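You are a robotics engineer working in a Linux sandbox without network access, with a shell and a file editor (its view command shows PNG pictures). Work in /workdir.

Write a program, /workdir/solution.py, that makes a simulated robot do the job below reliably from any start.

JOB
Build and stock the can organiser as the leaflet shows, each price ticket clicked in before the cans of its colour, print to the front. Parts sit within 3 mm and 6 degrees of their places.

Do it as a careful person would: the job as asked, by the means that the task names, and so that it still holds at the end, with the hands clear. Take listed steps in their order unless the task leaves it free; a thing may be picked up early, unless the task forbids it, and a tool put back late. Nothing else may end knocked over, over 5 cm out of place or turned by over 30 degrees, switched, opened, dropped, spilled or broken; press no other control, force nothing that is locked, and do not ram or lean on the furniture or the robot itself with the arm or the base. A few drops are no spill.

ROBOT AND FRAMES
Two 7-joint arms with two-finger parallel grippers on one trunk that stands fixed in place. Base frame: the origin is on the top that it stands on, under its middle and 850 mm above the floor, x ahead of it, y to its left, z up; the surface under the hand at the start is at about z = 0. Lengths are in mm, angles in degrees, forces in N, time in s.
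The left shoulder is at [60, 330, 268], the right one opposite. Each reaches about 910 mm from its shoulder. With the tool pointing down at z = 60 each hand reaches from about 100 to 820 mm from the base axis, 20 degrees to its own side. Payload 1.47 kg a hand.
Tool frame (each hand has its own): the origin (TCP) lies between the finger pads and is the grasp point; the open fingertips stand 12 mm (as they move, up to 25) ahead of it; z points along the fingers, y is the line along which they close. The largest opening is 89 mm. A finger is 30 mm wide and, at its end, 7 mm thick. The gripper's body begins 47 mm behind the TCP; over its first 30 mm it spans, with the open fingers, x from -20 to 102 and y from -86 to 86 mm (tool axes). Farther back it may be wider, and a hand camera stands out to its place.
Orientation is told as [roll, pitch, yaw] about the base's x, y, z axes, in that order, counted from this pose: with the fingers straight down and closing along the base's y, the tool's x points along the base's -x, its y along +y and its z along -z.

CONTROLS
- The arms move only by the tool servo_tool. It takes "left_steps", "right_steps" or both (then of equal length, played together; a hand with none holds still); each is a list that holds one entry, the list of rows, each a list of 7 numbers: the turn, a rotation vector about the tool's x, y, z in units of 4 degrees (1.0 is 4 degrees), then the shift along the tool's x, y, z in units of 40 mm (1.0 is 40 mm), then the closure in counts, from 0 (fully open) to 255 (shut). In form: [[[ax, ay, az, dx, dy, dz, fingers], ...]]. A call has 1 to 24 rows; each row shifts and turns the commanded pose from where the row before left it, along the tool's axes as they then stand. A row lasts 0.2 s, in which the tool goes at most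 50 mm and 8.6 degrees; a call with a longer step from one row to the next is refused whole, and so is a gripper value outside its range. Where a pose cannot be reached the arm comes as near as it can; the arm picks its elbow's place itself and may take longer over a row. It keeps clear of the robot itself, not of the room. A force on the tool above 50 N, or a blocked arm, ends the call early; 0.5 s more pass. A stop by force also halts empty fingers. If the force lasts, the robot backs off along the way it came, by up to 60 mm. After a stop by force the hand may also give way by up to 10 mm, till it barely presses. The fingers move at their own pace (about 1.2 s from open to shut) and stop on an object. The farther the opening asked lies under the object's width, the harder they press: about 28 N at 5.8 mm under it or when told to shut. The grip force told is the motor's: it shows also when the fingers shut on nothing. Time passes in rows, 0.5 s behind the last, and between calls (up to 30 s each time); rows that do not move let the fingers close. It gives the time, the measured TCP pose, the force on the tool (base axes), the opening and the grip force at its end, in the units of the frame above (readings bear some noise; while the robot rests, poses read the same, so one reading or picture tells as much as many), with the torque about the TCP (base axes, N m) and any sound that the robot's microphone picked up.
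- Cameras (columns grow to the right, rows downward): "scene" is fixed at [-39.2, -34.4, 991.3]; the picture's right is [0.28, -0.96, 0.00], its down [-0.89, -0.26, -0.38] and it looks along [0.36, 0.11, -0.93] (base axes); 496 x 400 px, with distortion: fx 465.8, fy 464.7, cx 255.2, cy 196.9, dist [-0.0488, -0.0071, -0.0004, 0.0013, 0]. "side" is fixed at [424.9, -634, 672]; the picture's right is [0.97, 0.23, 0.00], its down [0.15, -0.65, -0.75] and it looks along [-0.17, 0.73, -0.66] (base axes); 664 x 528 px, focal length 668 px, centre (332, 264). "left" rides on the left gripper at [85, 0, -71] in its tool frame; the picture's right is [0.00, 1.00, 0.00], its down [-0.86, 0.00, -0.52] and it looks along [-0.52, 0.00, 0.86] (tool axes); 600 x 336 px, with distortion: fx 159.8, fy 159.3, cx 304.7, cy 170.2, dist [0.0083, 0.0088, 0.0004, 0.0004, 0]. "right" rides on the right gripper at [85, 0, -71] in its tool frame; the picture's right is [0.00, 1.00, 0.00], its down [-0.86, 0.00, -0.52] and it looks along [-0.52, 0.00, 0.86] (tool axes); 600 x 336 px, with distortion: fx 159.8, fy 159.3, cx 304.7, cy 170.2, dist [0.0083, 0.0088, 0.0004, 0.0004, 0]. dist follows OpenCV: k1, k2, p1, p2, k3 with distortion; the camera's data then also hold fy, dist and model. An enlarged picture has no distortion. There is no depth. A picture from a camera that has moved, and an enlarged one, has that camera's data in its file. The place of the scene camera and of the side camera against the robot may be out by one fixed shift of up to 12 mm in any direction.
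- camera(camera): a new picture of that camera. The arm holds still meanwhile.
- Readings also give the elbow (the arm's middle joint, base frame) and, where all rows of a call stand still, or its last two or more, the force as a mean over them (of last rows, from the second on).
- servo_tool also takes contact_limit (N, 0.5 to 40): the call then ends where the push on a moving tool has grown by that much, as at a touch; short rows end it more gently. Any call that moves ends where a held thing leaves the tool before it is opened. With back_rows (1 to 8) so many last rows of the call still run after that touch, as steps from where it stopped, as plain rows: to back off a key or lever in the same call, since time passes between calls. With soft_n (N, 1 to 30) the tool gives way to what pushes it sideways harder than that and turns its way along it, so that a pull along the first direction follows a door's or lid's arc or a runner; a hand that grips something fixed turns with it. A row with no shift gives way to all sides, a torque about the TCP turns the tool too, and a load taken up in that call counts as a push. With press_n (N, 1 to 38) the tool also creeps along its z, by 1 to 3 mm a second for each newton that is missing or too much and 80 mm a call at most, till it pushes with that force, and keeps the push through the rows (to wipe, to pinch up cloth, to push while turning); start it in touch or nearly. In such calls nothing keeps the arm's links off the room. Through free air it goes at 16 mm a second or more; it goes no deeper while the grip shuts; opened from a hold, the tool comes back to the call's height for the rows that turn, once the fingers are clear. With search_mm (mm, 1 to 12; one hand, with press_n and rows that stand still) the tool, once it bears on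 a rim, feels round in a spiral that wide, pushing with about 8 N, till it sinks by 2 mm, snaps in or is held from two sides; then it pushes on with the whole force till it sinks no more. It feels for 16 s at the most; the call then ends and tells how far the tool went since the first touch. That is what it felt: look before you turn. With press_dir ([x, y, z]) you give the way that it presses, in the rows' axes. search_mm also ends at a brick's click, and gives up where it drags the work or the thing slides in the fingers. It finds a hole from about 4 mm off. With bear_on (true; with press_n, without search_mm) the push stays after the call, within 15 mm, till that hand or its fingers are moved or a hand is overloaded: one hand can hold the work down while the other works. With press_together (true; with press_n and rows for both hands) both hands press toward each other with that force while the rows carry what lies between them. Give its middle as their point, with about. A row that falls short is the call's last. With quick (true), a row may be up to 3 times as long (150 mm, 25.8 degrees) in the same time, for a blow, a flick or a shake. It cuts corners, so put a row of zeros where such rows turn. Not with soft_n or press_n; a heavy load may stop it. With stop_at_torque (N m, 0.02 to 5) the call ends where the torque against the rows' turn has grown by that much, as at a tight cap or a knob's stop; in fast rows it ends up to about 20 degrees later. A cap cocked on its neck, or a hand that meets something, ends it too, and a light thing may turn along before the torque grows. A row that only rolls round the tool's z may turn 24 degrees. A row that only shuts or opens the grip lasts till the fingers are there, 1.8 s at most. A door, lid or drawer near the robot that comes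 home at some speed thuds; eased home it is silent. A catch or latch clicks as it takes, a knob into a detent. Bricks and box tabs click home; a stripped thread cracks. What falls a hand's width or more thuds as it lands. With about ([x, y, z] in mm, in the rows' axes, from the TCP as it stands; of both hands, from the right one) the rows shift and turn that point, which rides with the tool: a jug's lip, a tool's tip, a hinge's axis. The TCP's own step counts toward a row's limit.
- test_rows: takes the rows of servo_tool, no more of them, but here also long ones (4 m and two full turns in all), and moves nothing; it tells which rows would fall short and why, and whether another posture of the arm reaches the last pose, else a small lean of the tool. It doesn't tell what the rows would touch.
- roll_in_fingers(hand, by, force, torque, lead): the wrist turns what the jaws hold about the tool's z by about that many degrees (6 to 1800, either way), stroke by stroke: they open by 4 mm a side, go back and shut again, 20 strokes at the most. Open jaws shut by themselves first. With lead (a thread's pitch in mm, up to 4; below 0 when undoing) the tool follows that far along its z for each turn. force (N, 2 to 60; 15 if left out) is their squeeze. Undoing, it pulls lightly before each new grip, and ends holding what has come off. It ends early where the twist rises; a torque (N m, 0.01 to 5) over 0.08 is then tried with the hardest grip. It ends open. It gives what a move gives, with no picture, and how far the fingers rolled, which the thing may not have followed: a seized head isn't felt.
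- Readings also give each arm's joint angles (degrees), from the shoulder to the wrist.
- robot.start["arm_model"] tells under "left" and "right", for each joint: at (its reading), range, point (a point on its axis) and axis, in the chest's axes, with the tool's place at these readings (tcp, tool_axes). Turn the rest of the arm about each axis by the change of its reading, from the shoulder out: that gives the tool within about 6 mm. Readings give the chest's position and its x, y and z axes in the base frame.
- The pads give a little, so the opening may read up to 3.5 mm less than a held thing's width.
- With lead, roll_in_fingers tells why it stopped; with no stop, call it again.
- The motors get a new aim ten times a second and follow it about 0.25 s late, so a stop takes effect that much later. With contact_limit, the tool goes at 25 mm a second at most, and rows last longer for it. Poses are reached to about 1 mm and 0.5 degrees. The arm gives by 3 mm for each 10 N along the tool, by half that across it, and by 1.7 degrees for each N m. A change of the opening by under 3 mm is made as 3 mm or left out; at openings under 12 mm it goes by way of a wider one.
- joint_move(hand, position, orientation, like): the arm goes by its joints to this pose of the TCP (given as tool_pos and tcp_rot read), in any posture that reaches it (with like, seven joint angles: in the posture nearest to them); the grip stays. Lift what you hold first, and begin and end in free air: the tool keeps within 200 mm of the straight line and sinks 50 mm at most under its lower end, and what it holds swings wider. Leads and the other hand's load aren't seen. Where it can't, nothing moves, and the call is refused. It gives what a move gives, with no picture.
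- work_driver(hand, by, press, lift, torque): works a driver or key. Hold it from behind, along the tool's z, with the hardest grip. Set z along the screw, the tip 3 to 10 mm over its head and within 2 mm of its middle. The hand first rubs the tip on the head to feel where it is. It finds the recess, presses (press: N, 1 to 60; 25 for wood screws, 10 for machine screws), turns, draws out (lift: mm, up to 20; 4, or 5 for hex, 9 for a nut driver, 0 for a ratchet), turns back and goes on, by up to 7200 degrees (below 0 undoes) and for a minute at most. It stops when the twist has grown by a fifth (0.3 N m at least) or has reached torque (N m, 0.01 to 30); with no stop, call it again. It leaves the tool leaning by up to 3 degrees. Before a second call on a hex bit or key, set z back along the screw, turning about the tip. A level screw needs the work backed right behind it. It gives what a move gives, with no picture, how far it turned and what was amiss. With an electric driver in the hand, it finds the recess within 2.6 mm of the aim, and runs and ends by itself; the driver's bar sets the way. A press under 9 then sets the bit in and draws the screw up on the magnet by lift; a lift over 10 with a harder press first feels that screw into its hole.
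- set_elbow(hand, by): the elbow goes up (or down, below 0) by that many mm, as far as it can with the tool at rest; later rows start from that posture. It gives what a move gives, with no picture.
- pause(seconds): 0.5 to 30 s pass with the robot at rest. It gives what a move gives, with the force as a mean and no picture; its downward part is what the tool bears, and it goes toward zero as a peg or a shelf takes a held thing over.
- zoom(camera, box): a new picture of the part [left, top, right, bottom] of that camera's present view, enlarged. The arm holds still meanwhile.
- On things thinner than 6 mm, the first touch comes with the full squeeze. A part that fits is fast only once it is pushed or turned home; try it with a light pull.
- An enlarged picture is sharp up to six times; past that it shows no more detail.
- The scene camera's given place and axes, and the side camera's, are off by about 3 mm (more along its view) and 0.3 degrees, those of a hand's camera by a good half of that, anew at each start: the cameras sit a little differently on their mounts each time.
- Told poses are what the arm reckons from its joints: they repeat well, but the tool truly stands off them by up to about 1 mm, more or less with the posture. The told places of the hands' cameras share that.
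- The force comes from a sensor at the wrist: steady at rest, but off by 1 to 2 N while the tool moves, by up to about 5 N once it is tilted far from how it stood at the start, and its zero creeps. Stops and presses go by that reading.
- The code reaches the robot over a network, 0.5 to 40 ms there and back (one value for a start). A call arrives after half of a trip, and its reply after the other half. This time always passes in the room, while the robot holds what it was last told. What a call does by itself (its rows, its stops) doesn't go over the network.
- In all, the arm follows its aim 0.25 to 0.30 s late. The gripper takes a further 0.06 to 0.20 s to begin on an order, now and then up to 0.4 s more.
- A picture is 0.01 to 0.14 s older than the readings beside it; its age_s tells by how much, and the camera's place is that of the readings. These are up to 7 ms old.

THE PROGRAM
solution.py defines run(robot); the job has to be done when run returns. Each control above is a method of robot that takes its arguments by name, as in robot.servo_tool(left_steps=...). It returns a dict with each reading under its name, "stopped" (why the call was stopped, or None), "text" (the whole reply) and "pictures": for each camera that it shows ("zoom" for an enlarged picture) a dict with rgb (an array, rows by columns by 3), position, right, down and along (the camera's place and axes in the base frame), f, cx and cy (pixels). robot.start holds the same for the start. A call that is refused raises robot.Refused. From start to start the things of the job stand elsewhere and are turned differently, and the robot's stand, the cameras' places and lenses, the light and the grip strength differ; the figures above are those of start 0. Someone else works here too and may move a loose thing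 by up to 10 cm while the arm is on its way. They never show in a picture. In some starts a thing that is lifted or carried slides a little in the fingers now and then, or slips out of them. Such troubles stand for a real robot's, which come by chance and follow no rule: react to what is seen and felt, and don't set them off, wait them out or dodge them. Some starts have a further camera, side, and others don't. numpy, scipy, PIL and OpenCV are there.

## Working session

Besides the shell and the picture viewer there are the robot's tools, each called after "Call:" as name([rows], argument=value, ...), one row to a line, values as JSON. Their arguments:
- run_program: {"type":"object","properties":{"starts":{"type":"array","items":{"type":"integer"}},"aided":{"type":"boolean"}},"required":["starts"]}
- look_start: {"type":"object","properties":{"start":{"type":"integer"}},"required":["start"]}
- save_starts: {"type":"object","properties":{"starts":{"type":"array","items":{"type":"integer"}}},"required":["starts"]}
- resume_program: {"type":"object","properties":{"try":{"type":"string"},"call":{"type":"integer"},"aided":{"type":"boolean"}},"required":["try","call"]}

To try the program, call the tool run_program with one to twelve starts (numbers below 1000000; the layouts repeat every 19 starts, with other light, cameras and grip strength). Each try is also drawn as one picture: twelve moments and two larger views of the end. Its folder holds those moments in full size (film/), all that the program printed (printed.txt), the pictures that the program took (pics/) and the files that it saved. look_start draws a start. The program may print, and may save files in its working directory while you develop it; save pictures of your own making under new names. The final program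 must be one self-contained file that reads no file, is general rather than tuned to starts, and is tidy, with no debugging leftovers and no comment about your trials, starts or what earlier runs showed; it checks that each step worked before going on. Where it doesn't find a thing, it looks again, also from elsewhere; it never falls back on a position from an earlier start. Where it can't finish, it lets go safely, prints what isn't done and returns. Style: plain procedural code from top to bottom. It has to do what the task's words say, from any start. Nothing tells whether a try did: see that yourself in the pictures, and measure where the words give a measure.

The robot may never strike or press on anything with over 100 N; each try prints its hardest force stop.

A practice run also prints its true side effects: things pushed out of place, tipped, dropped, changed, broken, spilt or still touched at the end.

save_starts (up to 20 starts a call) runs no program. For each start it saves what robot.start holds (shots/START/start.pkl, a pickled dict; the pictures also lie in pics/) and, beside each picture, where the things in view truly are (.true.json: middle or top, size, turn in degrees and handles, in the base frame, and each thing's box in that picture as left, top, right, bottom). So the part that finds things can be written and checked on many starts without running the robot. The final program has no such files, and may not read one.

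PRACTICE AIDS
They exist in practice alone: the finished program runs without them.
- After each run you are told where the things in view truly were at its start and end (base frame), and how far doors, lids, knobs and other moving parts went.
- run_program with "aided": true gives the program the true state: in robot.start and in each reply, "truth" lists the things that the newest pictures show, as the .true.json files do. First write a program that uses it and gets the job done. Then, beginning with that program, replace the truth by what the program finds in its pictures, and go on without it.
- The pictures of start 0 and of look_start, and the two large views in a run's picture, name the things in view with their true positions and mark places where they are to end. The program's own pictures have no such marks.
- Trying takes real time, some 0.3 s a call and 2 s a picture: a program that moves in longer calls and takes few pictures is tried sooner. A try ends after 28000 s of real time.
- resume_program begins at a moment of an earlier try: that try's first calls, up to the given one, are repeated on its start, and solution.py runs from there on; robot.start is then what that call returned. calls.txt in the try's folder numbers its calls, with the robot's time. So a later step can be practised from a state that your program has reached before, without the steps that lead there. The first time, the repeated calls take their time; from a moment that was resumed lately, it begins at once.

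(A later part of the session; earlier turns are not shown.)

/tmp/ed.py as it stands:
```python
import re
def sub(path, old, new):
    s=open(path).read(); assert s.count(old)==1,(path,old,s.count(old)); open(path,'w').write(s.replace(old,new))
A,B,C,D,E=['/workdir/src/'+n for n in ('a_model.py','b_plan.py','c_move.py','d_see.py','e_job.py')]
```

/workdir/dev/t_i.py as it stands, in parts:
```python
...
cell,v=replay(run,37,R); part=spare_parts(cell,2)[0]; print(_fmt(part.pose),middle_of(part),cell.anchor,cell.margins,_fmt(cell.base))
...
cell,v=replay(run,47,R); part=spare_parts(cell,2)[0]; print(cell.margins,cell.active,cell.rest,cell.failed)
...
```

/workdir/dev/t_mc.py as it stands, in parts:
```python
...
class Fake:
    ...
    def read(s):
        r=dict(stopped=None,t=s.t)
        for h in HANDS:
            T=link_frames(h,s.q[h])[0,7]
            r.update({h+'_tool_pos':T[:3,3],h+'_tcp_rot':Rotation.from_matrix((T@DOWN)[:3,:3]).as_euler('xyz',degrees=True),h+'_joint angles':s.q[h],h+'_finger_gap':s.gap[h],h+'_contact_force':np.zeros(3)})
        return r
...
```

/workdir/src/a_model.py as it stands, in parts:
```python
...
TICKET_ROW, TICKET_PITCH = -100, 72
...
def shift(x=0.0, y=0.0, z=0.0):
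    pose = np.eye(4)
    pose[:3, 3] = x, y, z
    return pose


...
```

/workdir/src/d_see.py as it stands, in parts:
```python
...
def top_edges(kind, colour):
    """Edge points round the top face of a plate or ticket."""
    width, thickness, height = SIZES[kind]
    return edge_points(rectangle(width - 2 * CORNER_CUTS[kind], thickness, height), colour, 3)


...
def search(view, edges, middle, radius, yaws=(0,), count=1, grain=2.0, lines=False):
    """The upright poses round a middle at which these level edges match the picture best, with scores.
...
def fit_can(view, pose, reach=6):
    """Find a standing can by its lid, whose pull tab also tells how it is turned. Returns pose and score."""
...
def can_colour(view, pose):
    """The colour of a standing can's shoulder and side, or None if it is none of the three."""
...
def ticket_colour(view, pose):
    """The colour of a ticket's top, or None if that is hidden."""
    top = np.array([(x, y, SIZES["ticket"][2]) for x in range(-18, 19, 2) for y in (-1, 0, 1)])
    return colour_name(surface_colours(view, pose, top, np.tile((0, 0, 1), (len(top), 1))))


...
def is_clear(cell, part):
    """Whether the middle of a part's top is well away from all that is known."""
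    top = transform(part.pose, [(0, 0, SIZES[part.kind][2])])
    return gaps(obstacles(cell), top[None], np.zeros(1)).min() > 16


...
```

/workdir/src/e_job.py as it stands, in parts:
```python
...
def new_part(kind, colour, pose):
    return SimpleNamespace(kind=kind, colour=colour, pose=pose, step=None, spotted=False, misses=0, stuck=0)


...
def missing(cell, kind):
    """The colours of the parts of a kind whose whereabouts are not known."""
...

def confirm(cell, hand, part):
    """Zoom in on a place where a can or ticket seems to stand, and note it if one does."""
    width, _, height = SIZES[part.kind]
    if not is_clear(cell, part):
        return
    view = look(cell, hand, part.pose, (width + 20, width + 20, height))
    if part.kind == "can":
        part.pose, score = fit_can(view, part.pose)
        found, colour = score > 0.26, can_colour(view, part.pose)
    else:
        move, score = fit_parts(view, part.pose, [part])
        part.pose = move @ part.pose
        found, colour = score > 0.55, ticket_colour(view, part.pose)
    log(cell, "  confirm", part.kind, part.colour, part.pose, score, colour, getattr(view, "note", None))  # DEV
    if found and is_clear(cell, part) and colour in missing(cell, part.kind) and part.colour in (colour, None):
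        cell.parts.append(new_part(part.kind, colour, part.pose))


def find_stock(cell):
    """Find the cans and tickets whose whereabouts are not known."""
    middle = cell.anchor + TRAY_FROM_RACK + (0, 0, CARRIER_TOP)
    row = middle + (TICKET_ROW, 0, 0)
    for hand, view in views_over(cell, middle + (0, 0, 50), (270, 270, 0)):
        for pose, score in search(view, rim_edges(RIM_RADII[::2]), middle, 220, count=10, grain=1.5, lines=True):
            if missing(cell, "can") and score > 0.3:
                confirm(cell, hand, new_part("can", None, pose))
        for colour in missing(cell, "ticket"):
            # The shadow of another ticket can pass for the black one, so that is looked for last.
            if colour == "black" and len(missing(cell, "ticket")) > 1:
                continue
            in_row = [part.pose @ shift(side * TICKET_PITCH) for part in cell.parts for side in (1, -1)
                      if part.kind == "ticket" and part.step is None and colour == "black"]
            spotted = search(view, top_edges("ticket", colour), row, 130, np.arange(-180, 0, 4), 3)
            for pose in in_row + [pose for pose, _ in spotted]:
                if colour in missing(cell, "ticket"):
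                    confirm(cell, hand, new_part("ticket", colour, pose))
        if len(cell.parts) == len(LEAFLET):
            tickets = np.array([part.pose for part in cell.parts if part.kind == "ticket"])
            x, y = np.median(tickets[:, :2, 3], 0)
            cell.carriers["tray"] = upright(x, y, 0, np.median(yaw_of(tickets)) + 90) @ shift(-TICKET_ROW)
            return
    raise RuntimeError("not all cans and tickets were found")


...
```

```bash
cd /workdir && ls runs/043_start110; cat src/z_dev.py; cat dev/t_spot2.py; cat dev/v_l.py
```

```text
calls.txt
film
film.png
log.txt
pics
printed.txt
replies.txt
solution.py
views.pkl


import time as _time
_T0 = _time.time()
def _fmt(x):
    if isinstance(x, np.ndarray) and x.shape == (4, 4):
        return "<%.1f %.1f %.1f|%.1f>" % (*x[:3, 3], yaw_of(x))
    if isinstance(x, np.ndarray) and x.ndim == 0: x = float(x)
    if isinstance(x, (np.ndarray, list, tuple)):
        return "(" + " ".join(_fmt(v) for v in x) + ")"
    if isinstance(x, (float, np.floating)):
        return ("%.2f" if abs(x) < 1 else "%.1f") % x
    return str(x)
def log(cell, *items, verbose=False):
    with open("log.txt", "a") as f:
        f.write("%4.0f #%d v%d %s%s\n" % (cell.readings["t"], _N[0], len(_V) - 1, "~" if verbose else "", " ".join(_fmt(x) for x in items)))
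def heard(cell):
    return {k: v for k, v in cell.readings.items() if "sound" in k or "heard" in k}
def truth(cell, part, pose=None):
    things = cell.readings.get("truth")
    if not things: return ""
    things = things["things"] if isinstance(things, dict) else things
    c = transform(part.pose if pose is None else pose, [(0, 0, (SIZES[part.kind][2] - (0 if part.kind == "can" else TAB_DEPTH)) / 2)])[0]
    t = min(things, key=lambda t: np.linalg.norm(t["centre"] - c))
    d = np.round(t["centre"] - c, 1)
    if np.linalg.norm(d) > 45: return ""
    return "true d%s yaw %d tilt %s" % (_fmt(d), (t["yaw"] - yaw_of(part.pose if pose is None else pose) + 90) % 180 - 90, t.get("tilt"))
_N = [0]
_call = call
def call(cell, control, **arguments):
    reply = _call(cell, control, **arguments)
    _N[0] += 1
    with open("replies.txt", "a") as f:
        f.write("#%d %s %s\n%s\n" % (_N[0], control, str(arguments)[:420], reply["text"][:1500]))
    if reply["stopped"] and ("contact_limit" not in arguments or "held" in reply["stopped"]): log(cell, "STOP", control, reply["stopped"][:110], verbose="it sank" in reply["stopped"])
    if reply.get("heard") not in (None, "snap"): log(cell, "HEARD", reply["heard"])
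    return reply
import pickle as _pickle, copy as _copy, sys as _sys
_V = []
_look = look
def look(cell, camera, pose=None, size=None):
    view = _look(cell, camera, pose, size)
    state = _copy.deepcopy({k: v for k, v in vars(cell).items() if k not in ("robot", "readings")})
    state["readings"] = {k: v for k, v in cell.readings.items() if k != "pictures"}
    _V.append(dict(state=state, camera=camera, why=_sys._getframe(1).f_code.co_name, covers=list(view.covers)))
    with open("views.pkl", "ab") as f: _pickle.dump(_V[-1], f)
    return view
from dev.rp import *
from multiprocessing import Pool
import io,contextlib,re
J=[]
for pat in sys.argv[1:]:
  for d in sorted(glob.glob('/workdir/runs/'+pat)):
    lost=None
    for l in open(d+'/log.txt',errors='ignore'):
        m=re.search(r'LOST (.*) (\w+) <(\S+) (\S+) (\S+)\|(\S+)>',l)
        if m: lost=m
        m=re.search(r'v(\d+) spotted',l)
        if m and lost: J.append((os.path.basename(d),int(m.group(1)),lost.group(1),lost.group(2),[float(lost.group(i)) for i in range(3,7)]))
def middle_from(R,ks,z):
    # hover poses: upright(point, yaw) @ shift(ahead + x) @ DOWN with ahead + x in (-30,-60,10)
    P=[SimpleNamespace(**R[k]['state']).aim[R[k]['camera']] for k in ks]
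    best=min((np.ptp([(p@DOWN@shift(-a))[:2,3] for p,a in zip(P,c)],axis=0).sum(),c) for c in product((-30,-60,10),repeat=len(P)))
    return np.r_[(P[0]@DOWN@shift(-best[1][0]))[:2,3],z]
def one(j):
    run,k,kind,col,p=j; R=records(run); ks=[i for i in range(k-3,k+1) if R[i]['why']=='views_over']; cv=[replay(run,i,R) for i in ks]; cell=cv[-1][0]; t0=time.time()
    mid=middle_from(R,ks,16); QUIET[0]=True
    part=new_part(kind,col,upright(*p))
    pose=spot_part(cell,[v for _,v in cv],part,mid)
    out=[];seen=[]
    for f in cell.last_fits:
        if all(apart(f[0],s)[0]>8 or apart(f[0],s)[1]>25 for s in seen) and len(seen)<4: seen.append(f[0]); out.append('%s t%.0f '%(_fmt(f[0]),tilt_of(f[0]))+'/'.join('%.2f'%x for x in f[1:]))
    return f'{run} {k} {kind} {time.time()-t0:.0f}s {"None" if pose is None else "OK  "} '+' ; '.join(out)
from dev.rp import _fmt
with Pool(2) as p:
    for r in p.imap(one,J): print(r.strip(),flush=True)
exec(open('/workdir/dev/rp.py').read())
from PIL import Image
ims=[]
for a in sys.argv[2:]:
    run,k=a.split(':'); ims.append(draw(V(files(run)[int(k)]),[],1,.7))
n=int(sys.argv[1]); ims=[cv2.resize(i,(440,246)) for i in ims]; ims+=[ims[0]*0]*(-len(ims)%n)
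Image.fromarray(np.vstack([np.hstack(ims[j:j+n]) for j in range(0,len(ims),n)])).save('v/a.png')
```

```bash
cd /workdir && tail -42 runs/043_start110/log.txt | cut -c1-230; python3 dev/v_l.py 2 043_start110:87 043_start110:88 043_start110:89 043_start110:90
```

```text
 532 #397 v69   seen <335.0 329.1 18.0|0.0> 0.50 (0.50 1.3) 0.00 
 532 #397 v69   check <-0.5 -0.0 0.0|1.3> 0.50 -0.01
 532 #397 v69 16 ticket blue left lean 0 cost 5.8  None
 538 #402 v70   seen <256.4 78.4 16.0|-94.5> 1.0 (0.51 0.36) 0.35 
 542 #404 v70 ~  reached -0.10 (0.50 0.30 -0.50)
 543 #405 v70 ~  grip 48.0 (0.70 0.40 0.00)
 544 #406 v70 ~  grip 48.0 (0.60 0.30 -0.20)
 548 #410 v71 ~  base <357.6 262.4 18.0|-1.2> moved (0.17 0.15) 0.85
 548 #410 v71   load 
 552 #412 v71   down 0.30 0 (0.70 0.30 0.40) (snap)
 552 #412 v71 ~  let go (0.70 0.30 0.40)
 557 #416 v72   seen <276.0 198.4 18.0|-91.4> 1.0 (0.41 0.36) 0.31 
 557 #416 v72   check <-0.3 -0.3 0.0|-0.2> 0.46 -0.42
 557 #416 v72 17 ticket orange left lean 0 cost 15.5  None
 563 #421 v73   seen <244.9 -65.2 16.0|-94.5> 1.0 (0.34 0.45) 0.32 
 567 #423 v73 ~  reached 0.90 (0.50 0.30 -0.40)
 569 #424 v73 ~  grip 48.0 (0.70 0.40 -0.20)
 570 #425 v73 ~  grip 48.0 (0.60 0.20 -0.30)
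 574 #428 v73 FORCED DROP transit 0.12 (272.6 -20.4 190.8) 9.6
 575 #429 v73 HEARD thud
 577 #431 v73 SLIPPED OUT (snap thud)
 577 #431 v73 LOST ticket orange <244.9 -65.2 16.0|-94.5> (272.9 -19.9 175.5) (snap thud)
 580 #435 v74 sheet <167.7 -314.5 5.0|-0.9> 0.95 0.69
 604 #452 v78 spotted ticket orange <192.7 -71.7 -5.0|-90.2> (0.28 0.17) tilt 77.0  ((0.28 0.17) (0.28 0.17) (0.27 0.17) (0.27 0.17) (0.24 0.17) (0.24 0.17) (0.24 0.17) (0.22 0.16))
 627 #464 v82 spotted ticket orange <192.7 -72.0 -5.0|-89.8> (0.27 0.17) tilt 77.0  ((0.27 0.17) (0.27 0.17) (0.26 0.17) (0.26 0.17) (0.25 0.17) (0.25 0.17) (0.24 0.17) (0.18 0.14))
 660 #482 v86 spotted ticket orange <193.0 -72.0 -5.4|-90.3> (0.27 0.17) tilt 77.6  ((0.27 0.17) (0.27 0.17) (0.27 0.17) (0.27 0.17) (0.24 0.17) (0.24 0.17) (0.24 0.17) (0.25 0.16))
 699 #502 v90 spotted ticket orange <179.8 -271.7 0.3|-113.8> (0.72 0.70) tilt 0.73  ((0.72 0.70) (0.74 0.63) (0.66 0.52) (0.64 0.51) (0.64 0.47) (0.42 0.40) (0.42 0.34) (0.37 0.34))
 699 #502 v90 TROUBLE Traceback (most recent call last):
  File "solution.py", line 2539, in run
    do_job(cell)
    ~~~~~~^^^^^^
  File "solution.py", line 2498, in do_job
    build(cell, len(LEAFLET))
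    ~~~~~^^^^^^^^^^^^^^^^^^^^
  File "solution.py", line 2490, in build
    try_step(cell, step)
    ~~~~~~~~^^^^^^^^^^^^
  File "solution.py", line 2450, in try_step
    raise RuntimeError(f"no hand can bring a {colour} {kind} to its place")
RuntimeError: no hand can bring a orange ticket to its place

 735 #506 v90 end 799.5
```

```bash
cd /workdir && grep -H "confirm ticket black" runs/04[0-3]*/log.txt runs/038*/log.txt | sed 's/runs\///; s/\/log.txt//' | cut -c1-120 | awk '{printf "%s %s %s %s %s %s | ", $1,$8,$9,$10,$11,$12; if (NR%3==0) print ""}'
```

```text
040_start100: <250.2 -159.2 16.0|-90.4> 0.54 black | 040_start100: <250.1 -13.7 16.0|-90.0> 0.00 black | 040_start100: <250.1 -301.8 16.0|-90.1> 0.00 black | 
040_start100: <250.3 -159.4 16.0|-90.2> 0.54 black | 040_start100: <250.1 -157.7 16.0|-90.0> 0.75 black | 040_start101: <245.2 -6.0 16.0|-86.5> 0.65 black | 
040_start102: <199.8 -158.8 16.0|-91.3> 0.33 black | 040_start102: <199.3 -12.7 16.0|-89.5> 0.00 black | 040_start102: <199.3 -301.0 16.0|-90.4> 0.00 black | 
040_start102: <199.9 -158.8 16.0|-91.1> 0.33 black | 040_start102: <283.5 -22.7 16.0|-177.2> 0.49 black | 040_start102: <199.4 -156.7 16.0|-90.1> 0.75 black | 
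040_start103: <199.3 -8.6 16.0|-90.0> 0.54 black | 040_start103: <198.8 136.6 16.0|-89.7> 0.00 black | 040_start103: <199.6 -151.9 16.0|-89.9> 0.00 black | 
040_start103: <199.3 -8.6 16.0|-90.1> 0.54 black | 040_start103: <199.1 -8.4 16.0|-89.9> 0.92 black | 040_start105: <210.1 -54.5 16.0|-88.1> 0.60 black | 
040_start106: <252.5 -152.9 16.0|-91.2> 0.69 black | 040_start209: <200.0 -208.0 16.0|-86.6> 0.48 black | 040_start209: <190.3 -63.2 16.0|-86.1> 0.00 black | 
040_start209: <208.7 -351.0 16.0|-86.7> 0.00 black | 040_start209: <200.0 -208.5 16.0|-86.7> 0.48 black | 040_start209: <199.8 -207.4 16.0|-86.2> 0.88 black | 
040_start210: <192.9 -204.2 16.0|-90.0> 0.54 black | 040_start210: <191.8 -58.7 16.0|-89.6> 0.00 black | 040_start210: <193.0 -347.3 16.0|-90.0> 0.00 black | 
040_start210: <192.9 -204.3 16.0|-90.0> 0.54 black | 040_start210: <192.6 -203.0 16.0|-89.8> 0.85 black | 040_start211: <199.8 -207.5 16.0|-90.6> 0.48 black | 
040_start211: <199.8 -62.3 16.0|-89.9> 0.00 black | 040_start211: <199.3 -350.1 16.0|-90.4> 0.00 black | 040_start211: <199.8 -207.4 16.0|-90.5> 0.48 black | 
040_start211: <199.7 -206.5 16.0|-90.1> 0.83 black | 040_start212: <200.7 -8.1 16.0|-90.1> 0.77 black | 040_start213: <199.1 -8.0 16.0|-90.7> 0.52 black | 
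040_start213: <199.3 137.4 16.0|-90.0> 0.00 black | 040_start213: <198.0 -150.9 16.0|-90.5> 0.00 black | 040_start213: <199.0 -8.1 16.0|-90.9> 0.48 black | 
040_start213: <198.8 -6.9 16.0|-90.1> 0.83 black | 041_start102: <200.0 -159.0 16.0|-91.1> 0.33 black | 041_start102: <199.5 -13.0 16.0|-89.5> 0.00 black | 
041_start102: <199.7 -301.2 16.0|-90.3> 0.00 black | 041_start102: <200.1 -159.0 16.0|-91.0> 0.40 black | 041_start102: <254.3 -24.4 16.0|-176.9> 0.67 black | 
041_start106: <252.6 -152.9 16.0|-91.3> 0.65 black | 041_start107: <199.4 -58.6 16.0|-90.0> 0.56 black | 041_start108: <200.9 -7.5 16.0|-90.2> 0.85 black | 
041_start109: <199.7 -159.7 16.0|-90.7> 0.42 black | 041_start109: <199.4 -14.0 16.0|-89.9> 0.00 black | 041_start109: <199.2 -302.6 16.0|-90.2> 0.00 black | 
041_start109: <199.6 -159.7 16.0|-90.7> 0.46 black | 041_start109: <199.7 -158.4 16.0|-89.8> 0.67 black | 041_start110: <250.9 5.4 16.0|-94.8> 0.77 black | 
041_start111: <200.6 -8.7 16.0|-90.2> 0.50 black | 041_start111: <199.9 136.5 16.0|-89.7> 0.00 black | 041_start111: <200.7 -151.9 16.0|-90.1> 0.00 black | 
041_start111: <200.6 -8.7 16.0|-90.2> 0.48 black | 041_start111: <200.5 -8.0 16.0|-89.9> 0.92 black | 041_start112: <188.0 -136.4 16.0|-94.2> 0.00 black | 
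041_start112: <198.0 7.6 16.0|-93.8> 0.92 black | 041_start113: <200.2 -201.0 16.0|-92.6> 0.52 black | 041_start113: <205.1 -55.5 16.0|-91.8> 0.00 black | 
041_start113: <194.1 -343.8 16.0|-92.6> 0.00 black | 041_start113: <200.2 -201.0 16.0|-92.6> 0.52 black | 041_start113: <199.5 -199.8 16.0|-92.4> 0.75 black | 
041_start114: <200.0 -206.8 16.0|-86.8> 0.77 black | 041_start122: <201.1 -7.2 16.0|-90.2> 0.79 black | 041_start123: <199.9 -109.0 16.0|-90.0> 0.73 black | 
042_start380: <199.1 -206.3 16.0|-86.9> 0.48 black | 042_start380: <190.4 -62.0 16.0|-86.5> 0.00 black | 042_start380: <206.6 -349.8 16.0|-87.2> 0.00 black | 
042_start380: <199.1 -206.8 16.0|-87.3> 0.46 black | 042_start380: <198.4 -205.7 16.0|-86.5> 0.85 black | 042_start381: <193.6 -204.3 16.0|-90.1> 0.65 black | 
042_start382: <200.7 -208.7 16.0|-90.2> 0.52 black | 042_start382: <200.0 -63.3 16.0|-89.7> 0.00 black | 042_start382: <200.6 -351.6 16.0|-90.2> 0.00 black | 
042_start382: <200.8 -208.6 16.0|-90.2> 0.48 black | 042_start382: <200.4 -207.7 16.0|-89.8> 0.81 black | 042_start383: <200.3 -9.1 16.0|-89.9> 0.75 black | 
042_start384: <199.3 -7.5 16.0|-90.3> 0.52 black | 042_start384: <199.0 136.9 16.0|-89.8> 0.00 black | 042_start384: <199.0 -151.1 16.0|-90.2> 0.00 black | 
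042_start384: <199.3 -7.5 16.0|-90.3> 0.48 black | 042_start384: <251.9 105.6 16.0|177.8> 0.21 black | 042_start384: <199.4 -7.3 16.0|-89.8> 0.79 black | 
042_start385: <250.1 -158.9 16.0|-90.4> 0.48 black | 042_start385: <250.0 -13.6 16.0|-90.0> 0.00 black | 042_start385: <249.7 -301.8 16.0|-90.2> 0.00 black | 
042_start385: <250.1 -158.9 16.0|-90.5> 0.52 black | 042_start385: <250.2 -157.3 16.0|-89.9> 0.58 black | 042_start386: <244.5 -7.9 16.0|-86.5> 0.58 black | 
042_start387: <199.1 -159.0 16.0|-91.0> 0.38 black | 042_start387: <198.5 -13.0 16.0|-89.5> 0.00 black | 042_start387: <199.4 -301.3 16.0|-90.1> 0.00 black | 
042_start387: <199.2 -158.9 16.0|-90.8> 0.38 black | 042_start387: <198.7 -156.8 16.0|-89.9> 0.69 black | 042_start388: <200.0 -7.9 16.0|-90.5> 0.54 black | 
042_start388: <199.9 137.5 16.0|-90.0> 0.00 black | 042_start388: <199.2 -150.7 16.0|-90.4> 0.00 black | 042_start388: <200.0 -8.0 16.0|-90.5> 0.54 black | 
042_start388: <200.0 -6.3 16.0|-90.1> 0.65 black | 042_start389: <200.8 -107.8 16.0|-90.0> 0.71 black | 042_start390: <210.1 -56.6 16.0|-88.0> 0.81 black | 
042_start391: <252.7 -152.8 16.0|-91.5> 0.67 black | 043_start100: <250.2 -159.1 16.0|-90.3> 0.56 black | 043_start101: <245.3 -6.0 16.0|-86.5> 0.69 black | 
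043_start102: <199.7 -158.9 16.0|-91.2> 0.33 black | 043_start102: <199.2 -12.6 16.0|-89.5> 0.00 black | 043_start102: <199.4 -301.0 16.0|-90.3> 0.00 black | 
043_start102: <199.8 -158.9 16.0|-91.1> 0.35 black | 043_start102: <284.0 -22.6 16.0|-177.1> 0.55 black | 043_start103: <199.5 -8.7 16.0|-90.1> 0.52 black | 
043_start103: <199.0 136.6 16.0|-89.7> 0.00 black | 043_start103: <199.5 -151.9 16.0|-90.1> 0.00 black | 043_start103: <199.6 -8.7 16.0|-90.1> 0.52 black | 
043_start103: <199.0 -8.4 16.0|-89.9> 0.92 black | 043_start105: <210.3 -54.6 16.0|-88.0> 0.60 black | 043_start106: <252.6 -153.6 16.0|-91.3> 0.67 black | 
043_start107: <199.5 -56.4 16.0|-90.1> 0.71 black | 043_start108: <200.7 -8.0 16.0|-90.0> 0.81 black | 043_start109: <199.5 -159.6 16.0|-90.8> 0.42 black | 
043_start109: <199.1 -14.0 16.0|-89.8> 0.00 black | 043_start109: <198.9 -302.4 16.0|-90.3> 0.00 black | 043_start109: <199.5 -159.6 16.0|-90.7> 0.40 black | 
043_start109: <199.4 -158.6 16.0|-90.2> 0.71 black | 043_start110: <250.9 5.8 16.0|-94.8> 0.69 black | 043_start111: <200.7 -8.0 16.0|-89.9> 0.94 black | 
043_start112: <198.5 7.3 16.0|-94.0> 0.60 black | 038_start304: <200.3 -208.9 16.0|-86.9> 0.42 black | 038_start304: <190.5 -63.6 16.0|-86.1> 0.00 black | 
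038_start304: <209.0 -351.2 16.0|-86.6> 0.00 black | 038_start304: <200.3 -208.8 16.0|-86.8> 0.48 black | 038_start304: <199.9 -207.6 16.0|-86.0> 0.90 black | 
038_start305: <194.0 -202.5 16.0|-90.1> 0.56 black | 038_start306: <199.4 -208.7 16.0|-91.0> 0.38 black | 038_start306: <199.3 -62.8 16.0|-89.7> 0.00 black | 
038_start306: <198.9 -351.0 16.0|-90.4> 0.00 black | 038_start306: <199.5 -208.6 16.0|-91.0> 0.38 black | 038_start306: <199.6 -207.0 16.0|-90.0> 0.81 black | 
038_start307: <199.8 -8.9 16.0|-89.9> 0.79 black | 038_start308: <199.9 -8.9 16.0|-90.1> 0.56 black | 038_start309: <250.9 -159.3 16.0|-90.1> 0.52 black | 
038_start309: <250.0 -13.6 16.0|-89.6> 0.00 black | 038_start309: <251.1 -301.7 16.0|-90.0> 0.00 black | 038_start309: <250.9 -159.1 16.0|-90.1> 0.56 black | 
038_start310: <240.1 -5.8 16.0|-86.7> 0.50 black | 038_start310: <231.7 138.8 16.0|-86.7> 0.00 black | 038_start310: <247.8 -149.7 16.0|-87.1> 0.00 black | 
038_start310: <240.2 -5.7 16.0|-86.7> 0.50 black | 038_start310: <378.1 129.8 16.0|-4.3> 0.29 black | 038_start310: <241.5 -7.2 16.0|-86.8> 0.68 black | 
038_start311: <200.0 -156.2 16.0|-90.1> 0.79 black | 038_start312: <199.2 -6.7 16.0|-90.3> 0.94 black | 038_start313: <199.5 -108.9 16.0|-89.9> 0.75 black | 
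038_start314: <210.1 -54.8 16.0|-88.3> 0.69 black | 038_start322: <200.5 -200.2 16.0|-92.7> 0.48 black | 038_start322: <205.7 -55.1 16.0|-92.0> 0.00 black | 
038_start322: <194.5 -343.4 16.0|-92.5> 0.00 black | 038_start322: <200.5 -200.2 16.0|-92.7> 0.54 black | 038_start322: <200.4 -199.6 16.0|-92.3> 0.71 black | 
```

View /workdir/v/a.png

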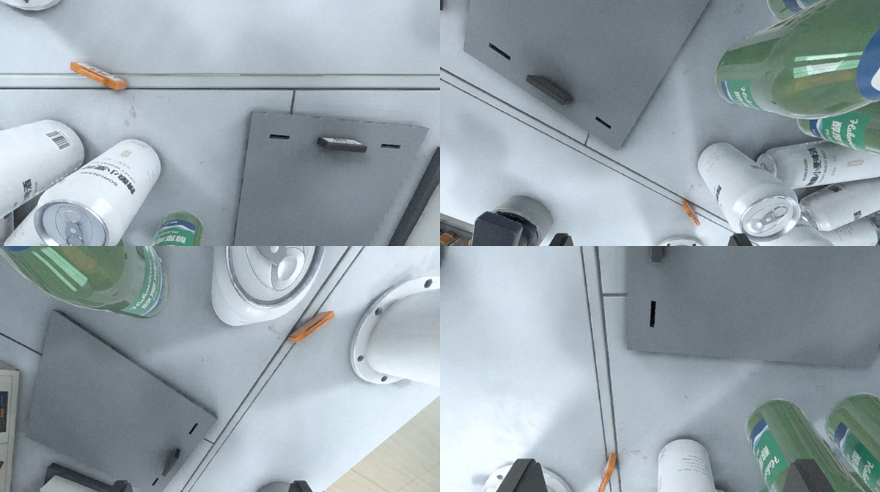

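```bash
cd /workdir && cp -r src src_bak_043 && python3 - <<'EOF'
exec(open('/tmp/ed.py').read())
sub(E,'''def confirm(cell, hand, part):
    """Zoom in on a place where a can or ticket seems to stand, and note it if one does."""''','''def confirm(cell, hand, part, least):
    """Zoom in on a place where a can or ticket seems to stand, and note it if its outline fits this well."""''')
sub(E,'''        part.pose, score = fit_can(view, part.pose)
        found, colour = score > 0.26, can_colour(view, part.pose)''','''        part.pose, score = fit_can(view, part.pose)
        colour = can_colour(view, part.pose)''')
sub(E,'''        found, colour = score > 0.55, ticket_colour(view, part.pose)''','''        colour = ticket_colour(view, part.pose)''')
sub(E,'''    if found and is_clear(cell, part)''','''    if score > least and is_clear(cell, part)''')
sub(E,'''new_part("can", None, pose))''','''new_part("can", None, pose), 0.26)''')
sub(E,'''            # The shadow of another ticket can pass for the black one, so that is looked for last.
''','''            # Any shadow can pass for the black ticket, so that is looked for last, in a row with the others.
''')
sub(E,'''            in_row = [part.pose @ shift(side * TICKET_PITCH) for part in cell.parts for side in (1, -1)
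                      if part.kind == "ticket" and part.step is None and colour == "black"]
            spotted = search(view, top_edges("ticket", colour), row, 130, np.arange(-180, 0, 4), 3)
            for pose in in_row + [pose for pose, _ in spotted]:
                if colour in missing(cell, "ticket"):
                    confirm(cell, hand, new_part("ticket", colour, pose))''','''            in_row = [(part.pose @ shift(side * TICKET_PITCH), 0.25) for part in cell.parts for side in (1, -1)
                      if part.kind == "ticket" and colour == "black"]
            spotted = search(view, top_edges("ticket", colour), row, 130, np.arange(-180, 0, 4), 3)
            for pose, least in in_row + [(pose, 0.8 if in_row else 0.55) for pose, _ in spotted]:
                if colour in missing(cell, "ticket"):
                    confirm(cell, hand, new_part("ticket", colour, pose), least)''')
EOF
grep -H "confirm ticket" runs/0[34]*/log.txt | grep -v "ticket black" | awk '{print $(NF-2), $(NF-1), $7}' | sort -n | awk '{printf "%s/%s/%s ", $1,substr($2,1,3),substr($3,1,3)}' | cut -c1-1500; echo
grep -H "confirm ticket black" runs/0[23]*/log.txt | awk '{print $(NF-2)}' | sort -n | uniq -c | awk '{printf "%s:%s ", $2,$1}'; echo
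grep -H "spotted ticket" runs/043*/log.txt | sed 's/runs\///; s/\/log.txt//' | cut -c1-125
```

```text
black/(0./blu blue/(-0/blu blue/(-0/blu blue/(-0/blu blue/(-0/blu blue/(-0/blu blue/(-0/blu blue/(-0/blu blue/(-0/blu blue/(-0/blu blue/(-0/blu blue/(-0/blu blue/(-0/blu blue/(-0/blu blue/(-0/blu blue/(-0/blu blue/(-0/blu blue/(-0/blu blue/(-0/blu blue/(-0/blu blue/(-0/blu blue/(-0/blu blue/(-0/blu blue/(-0/blu blue/(-0/blu blue/(-0/blu blue/(-0/blu blue/(-0/blu blue/(-0/blu blue/(-0/blu blue/(-0/blu blue/(-0/blu blue/(-0/blu blue/(-0/blu blue/(-0/blu blue/(-0/blu blue/(-0/blu blue/(-0/blu blue/(-0/blu blue/(-0/blu blue/(-0/blu blue/(-0/blu blue/(-0/blu blue/(-0/blu blue/(-0/blu blue/(-0/blu blue/(-0/blu blue/(-0/blu blue/(-0/blu blue/(-0/blu blue/(-0/blu blue/(-0/blu blue/(-0/blu blue/(-0/blu blue/(-0/blu blue/(-0/blu blue/(-0/blu blue/(-0/blu blue/(-0/blu blue/(-0/blu blue/(-0/blu blue/(-0/blu blue/(-0/blu blue/(-0/blu blue/(-0/blu blue/(-0/blu blue/(-0/blu blue/(-0/blu blue/(-0/blu blue/(-0/blu blue/(-0/blu blue/(-0/blu orange/(0./ora orange/(0./ora orange/(0./ora orange/(0./ora orange/(0./ora orange/(0./ora orange/(0./ora orange/(0./ora orange/(0./ora orange/(0./ora orange/(0./ora orange/(0./ora orange/(0./ora orange/(0./ora orange/(0./ora orange/(0./ora orange/(0./ora orange/(0./ora orange/(0./ora orange/(0./ora orange/(0./ora orange/(0./ora orange/(0./ora orange/(0./ora orange/(0./ora orange/(0./ora orange/(0./ora orange/(0./ora orange/(0./ora orange/(0./ora orange/(0./ora orange/(0./ora orange/(0./ora orange/(0./ora orange/(0./ora orange/(0./ora orange/(0./ora orange/(

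0.00:2 black:564 0.38:1 0.40:1 0.79:1 0.81:1 
043_start100: 627 #456 v77 spotted ticket orange <191.8 -178.3 -3.8|-89.9> (0.24 0.17) tilt 91.1  ((0.24 0.17) (0.22 0.17) (0
043_start100: 649 #468 v81 spotted ticket orange <191.6 -221.5 -3.8|-90.0> (0.27 0.17) tilt 90.2  ((0.27 0.17) (0.25 0.17) (0
043_start100: 671 #480 v85 spotted ticket orange <191.8 -178.3 -4.4|-90.1> (0.25 0.17) tilt 88.4  ((0.25 0.17) (0.23 0.17) (0
043_start100: 695 #492 v89 spotted ticket orange <218.0 -221.3 -2.9|89.9> (0.20 0.19) tilt 90.9  ((0.20 0.19) (0.20 0.19) (0.
043_start100: 728 #509 v93 spotted ticket orange <128.2 126.7 13.7|-52.7> (0.72 0.39) tilt 104.6  ((0.72 0.39) (0.58 0.52) (0
043_start100: 751 #522 v97 spotted ticket orange <127.3 126.8 4.6|-52.9> (0.74 0.77) tilt 81.5  ((0.74 0.77) (0.73 0.77) (0.7
043_start100: 829 #562 v103 spotted ticket orange <105.6 128.5 6.0|127.0> (0.86 0.84) tilt 97.1  ((0.86 0.84) (0.79 0.87) (0.
043_start100: 982 #655 v114 spotted ticket black <255.7 -40.4 17.2|-45.2> (0.54 0.37) tilt 81.8  ((0.54 0.37) (0.51 0.38) (0.
043_start100:1010 #667 v118 spotted ticket black <255.1 -41.2 23.1|-47.0> (0.50 0.46) tilt 99.1  ((0.50 0.46) (0.50 0.41) (0.
043_start100:1037 #679 v122 spotted ticket black <256.4 -41.9 18.0|132.5> (0.36 0.40) tilt 79.5  ((0.36 0.40) (0.45 0.30) (0.
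043_start100:1072 #695 v126 spotted ticket black <198.3 31.6 13.8|96.0> (0.47 0.28) tilt 96.4  ((0.47 0.28) (0.46 0.26) (0.48
043_start100:1107 #711 v130 spotted ticket black <255.5 -41.1 19.1|-45.3> (0.49 0.49) tilt 82.0  ((0.49 0.49) (0.43 0.30) (0.
043_start101: 566 #425 v75 spotted ticket blue <218.0 218.6 15.2|160.7> (0.69 0.71) tilt 84.4  ((0.69 0.71) (0.67 0.71) (0.67
043_start101: 639 #460 v80 spotted ticket blue <197.3 206.4 5.1|157.2> (0.74 0.72) tilt 92.4  ((0.74 0.72) (0.71 0.72) (0.70 
043_start101: 704 #494 v85 spotted ticket blue <200.5 154.9 4.8|-173.8> (0.69 0.72) tilt 88.5  ((0.69 0.72) (0.62 0.76) (0.63
043_start102: 660 #497 v89 spotted ticket orange <272.7 74.9 43.3|10.3> (0.66 0.64) tilt 89.9  ((0.66 0.64) (0.62 0.66) (0.48
043_start102: 711 #521 v94 spotted ticket orange <233.6 63.1 16.6|-164.8> (0.69 0.63) tilt 94.7  ((0.69 0.63) (0.66 0.65) (0.
043_start102: 854 #602 v106 spotted ticket black <398.8 -6.6 -3.0|-177.9> (0.71 0.47) tilt 6.8  ((0.71 0.47) (0.45 0.55) (0.6
043_start102: 885 #618 v110 spotted ticket black <324.0 -9.1 -2.1|-179.2> (0.47 0.22) tilt 8.2  ((0.47 0.22) (0.37 0.32) (0.3
043_start102: 912 #632 v114 spotted ticket black <333.6 38.0 2.5|93.2> (0.64 0.37) tilt 88.2  ((0.64 0.37) (0.60 0.37) (0.51 
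043_start102: 947 #648 v118 spotted ticket black <204.5 -157.4 14.8|-89.0> (0.66 0.56) tilt 9.9  ((0.66 0.56) (0.66 0.54) (0.
043_start102:1080 #731 v132 spotted ticket black <188.8 -84.0 20.9|-89.1> (0.65 0.76) tilt 89.6  ((0.65 0.76) (0.65 0.76) (0.
043_start102:1140 #763 v137 spotted ticket black <227.6 -174.9 20.5|-89.1> (0.62 0.72) tilt 90.4  ((0.62 0.72) (0.63 0.71) (0
043_start106: 611 #453 v79 spotted ticket blue <234.9 -12.9 5.5|11.3> (0.75 0.74) tilt 60.4  ((0.75 0.74) (0.74 0.74) (0.74 0
043_start106: 666 #481 v84 spotted ticket blue <217.3 -9.2 4.2|-3.7> (0.65 0.76) tilt 79.4  ((0.65 0.76) (0.68 0.70) (0.62 0.
043_start106: 861 #603 v99 spotted ticket black <251.6 24.0 16.7|-10.7> (0.42 0.42) tilt 116.7  ((0.42 0.42) (0.39 0.42) (0.4
043_start106: 886 #615 v103 spotted ticket black <397.3 -244.7 19.5|-69.3> (0.86 0.77) tilt 89.3  ((0.86 0.77) (0.86 0.77) (0
043_start108: 606 #457 v79 spotted ticket blue <266.1 176.6 53.0|-175.6> (0.18 0.19) tilt 168.4  ((0.18 0.19) (0.19 0.14) (0.
043_start108: 630 #469 v83 spotted ticket blue <169.7 -28.8 -4.8|84.6> (0.25 0.19) tilt 80.5  ((0.25 0.19) (0.26 0.17) (0.31 
043_start108: 654 #482 v87 spotted ticket blue <266.7 177.1 50.1|6.0> (0.22 0.20) tilt 168.1  ((0.22 0.20) (0.19 0.16) (0.19 
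043_start108: 678 #495 v91 spotted ticket blue <167.8 -71.7 -2.9|90.1> (0.20 0.17) tilt 92.6  ((0.20 0.17) (0.20 0.17) (0.20 
043_start108: 704 #507 v95 spotted ticket blue <230.0 222.1 26.3|98.7> (0.42 0.35) tilt 15.8  ((0.42 0.35) (0.42 0.35) (0.27 
043_start108: 729 #520 v99 spotted ticket blue <487.5 79.7 49.2|159.5> (0.30 0.18) tilt 104.9  ((0.30 0.18) (0.19 0.14) (0.24
043_start108: 754 #532 v103 spotted ticket blue <332.5 215.2 3.2|91.8> (0.26 0.21) tilt 89.0  ((0.26 0.21) (0.29 0.16) (0.32 
043_start108: 794 #555 v107 spotted ticket blue <167.8 -71.6 -3.9|90.0> (0.20 0.17) tilt 91.9  ((0.20 0.17) (0.20 0.17) (0.20
043_start108: 827 #573 v111 spotted ticket blue <58.6 -168.9 4.9|59.3> (0.77 0.80) tilt 87.0  ((0.77 0.80) (0.77 0.80) (0.75 
043_start108: 895 #610 v117 spotted ticket blue <341.9 -128.8 14.8|-89.4> (0.74 0.82) tilt 89.2  ((0.74 0.82) (0.74 0.78) (0.
043_start108: 950 #633 v120 spotted ticket blue <391.7 -140.3 -1.7|84.4> (0.80 0.56) tilt 87.0  ((0.80 0.56) (0.69 0.66) (0.6
043_start108:1029 #668 v125 spotted ticket blue <399.4 -132.6 5.0|-87.6> (0.69 0.76) tilt 91.2  ((0.69 0.76) (0.69 0.77) (0.6
043_start108:1101 #694 v130 spotted ticket blue <467.3 -102.7 4.1|98.8> (0.77 0.84) tilt 80.6  ((0.77 0.84) (0.74 0.87) (0.74
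043_start108:1175 #733 v136 spotted ticket blue <468.7 -80.6 5.4|-82.9> (0.75 0.85) tilt 94.0  ((0.75 0.85) (0.74 0.84) (0.74
043_start108:1242 #766 v141 spotted ticket blue <465.1 -81.2 6.0|97.4> (0.75 0.86) tilt 92.7  ((0.75 0.86) (0.75 0.85) (0.74 
043_start108:1301 #795 v146 spotted ticket blue <465.3 -81.5 4.9|97.9> (0.75 0.87) tilt 90.5  ((0.75 0.87) (0.75 0.87) (0.74 
043_start108:1350 #819 v149 spotted ticket blue <461.7 -99.7 5.0|91.1> (0.77 0.75) tilt 83.6  ((0.77 0.75) (0.77 0.75) (0.77 
043_start108:1402 #850 v154 spotted ticket blue <461.2 -100.0 3.3|91.3> (0.84 0.87) tilt 81.5  ((0.84 0.87) (0.84 0.87) (0.84
043_start108:1468 #885 v160 spotted ticket blue <464.4 -78.9 6.6|-90.0> (0.80 0.82) tilt 95.1  ((0.80 0.82) (0.79 0.82) (0.79
043_start108:1522 #914 v165 spotted ticket blue <464.0 -78.8 6.4|-90.5> (0.72 0.87) tilt 92.8  ((0.72 0.87) (0.74 0.84) (0.73
043_start108:1569 #942 v171 spotted ticket blue <343.7 113.4 19.4|-0.4> (0.84 0.85) tilt 84.4  ((0.84 0.85) (0.83 0.85) (0.83
043_start109: 762 #530 v95 spotted ticket orange <225.3 -172.2 20.7|94.6> (0.78 0.86) tilt 84.8  ((0.78 0.86) (0.78 0.86) (0.
043_start109: 940 #630 v105 spotted ticket black <268.8 53.5 16.9|-91.0> (0.60 0.49) tilt 92.4  ((0.60 0.49) (0.60 0.49) (0.5
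043_start110: 604 #452 v78 spotted ticket orange <192.7 -71.7 -5.0|-90.2> (0.28 0.17) tilt 77.0  ((0.28 0.17) (0.28 0.17) (0.
043_start110: 627 #464 v82 spotted ticket orange <192.7 -72.0 -5.0|-89.8> (0.27 0.17) tilt 77.0  ((0.27 0.17) (0.27 0.17) (0.
043_start110: 660 #482 v86 spotted ticket orange <193.0 -72.0 -5.4|-90.3> (0.27 0.17) tilt 77.6  ((0.27 0.17) (0.27 0.17) (0.
043_start110: 699 #502 v90 spotted ticket orange <179.8 -271.7 0.3|-113.8> (0.72 0.70) tilt 0.73  ((0.72 0.70) (0.74 0.63) (0
043_start112: 632 #465 v81 spotted ticket orange <288.1 123.8 22.8|-81.3> (0.84 0.86) tilt 95.3  ((0.84 0.86) (0.83 0.86) (0.
043_start112: 799 #567 v92 spotted ticket black <198.7 178.1 4.0|88.5> (0.60 0.66) tilt 100.8  ((0.60 0.66) (0.59 0.67) (0.59
```

```bash
cd /workdir && export OMP_NUM_THREADS=1 OPENBLAS_NUM_THREADS=1 && sed -n '/^def fit_pose/,/^def search/p' src/d_see.py | head -60; grep -n "^LEVEL\|^ROUND" -B2 src/d_see.py; (time python3 -m dev.t_spot2 '043*' '042*' '038*' '039*' > /tmp/spot_before.txt) 2>&1 | grep real; wc -l /tmp/spot_before.txt
```

```text
def fit_pose(views, pose, edges_of, doubt=LEVEL, reaches=(5, 2.5, 1.2)):
    """Shift and turn a pose until the edges lie on those in the pictures.

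    The doubt says how far the pose may be out along and about each of its own axes.
    Returns the pose and the share of the edge points in view that agree with it.
    """
    scale = np.mean([view.f / np.linalg.norm(pose[:3, 3] - view.pose[:3, 3]) for view in views])
    values, fitted = np.zeros(7), pose

    def errors_at(trial):
        return np.concatenate([edge_errors(view, trial, some) for view, some in zip(views, measured)])

    def residuals(trial):
        # The last unknown is how much blur and glare make the outline swell.
        errors = errors_at(pose @ nudge(trial[:6] * doubt)) / scale + 0.6 * np.tanh(trial[6] / 2)
        return np.r_[np.arcsinh(errors * 8 / reach) * reach / 8 * weights, 0.7 * trial]

    for reach in reaches:
        measured = [measure_edges(view, fitted, edges_of(view, fitted), reach) for view in views]
        weights = np.concatenate([some[3] for some in measured])
        if weights.sum() < 8:
            return pose, 0.0
        values = least_squares(residuals, values).x
        fitted = pose @ nudge(values[:6] * doubt)
    return fitted, np.mean((np.abs(errors_at(fitted)) < max(0.7 * scale, 0.8)) & (weights > 0.2))


def camera_correction(views, base, slots):
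    """How a camera sits on its mount, from views of the base between which the hand has turned."""
    values = np.zeros(12)
    told = [view.pose for view in views]
    for reach in (6, 3, 1.2):
        pose = base @ nudge(values[6:])
        measured = [measure_edges(view, pose, base_edges(view, pose, slots), reach) for view in views]

        def residuals(trial):
            errors = [trial * (0.3, 0.3, 0.3, 3, 3, 3, 0, 0, 3, 3, 3, 0)]
            for view, start, some in zip(views, told, measured):
                view.pose = start @ nudge(trial[:6])
                errors.append(edge_errors(view, base @ nudge(trial[6:]), some) * some[3])
            return np.concatenate(errors)

        values = least_squares(residuals, values, loss="soft_l1", f_scale=reach / 4).x
    return nudge(values[:6])


def carried(pose, edges):
    return np.c_[transform(pose, edges[:, :3]), edges[:, 3:6] @ pose[:3, :3].T, edges[:, 6:]]


def top_edges(kind, colour):
    """Edge points round the top face of a plate or ticket."""
    width, thickness, height = SIZES[kind]
    return edge_points(rectangle(width - 2 * CORNER_CUTS[kind], thickness, height), colour, 3)


def rim_edges(radii):
    """Edge points on circles round the lid of a can."""
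    return np.array([(radius * np.cos(angle), radius * np.sin(angle), SIZES["can"][2],
                      np.sin(angle), -np.cos(angle), 0, *TINTS["white"])
5-
6-# How far a thing may be out, along and about its own axes: one that stands level, and a fallen can.
7:LEVEL, ROUND = (9, 9, 0, 0, 0, 9), (6, 6, 6, 12, 12, 0)
real	6m7.411s
74 /tmp/spot_before.txt
```

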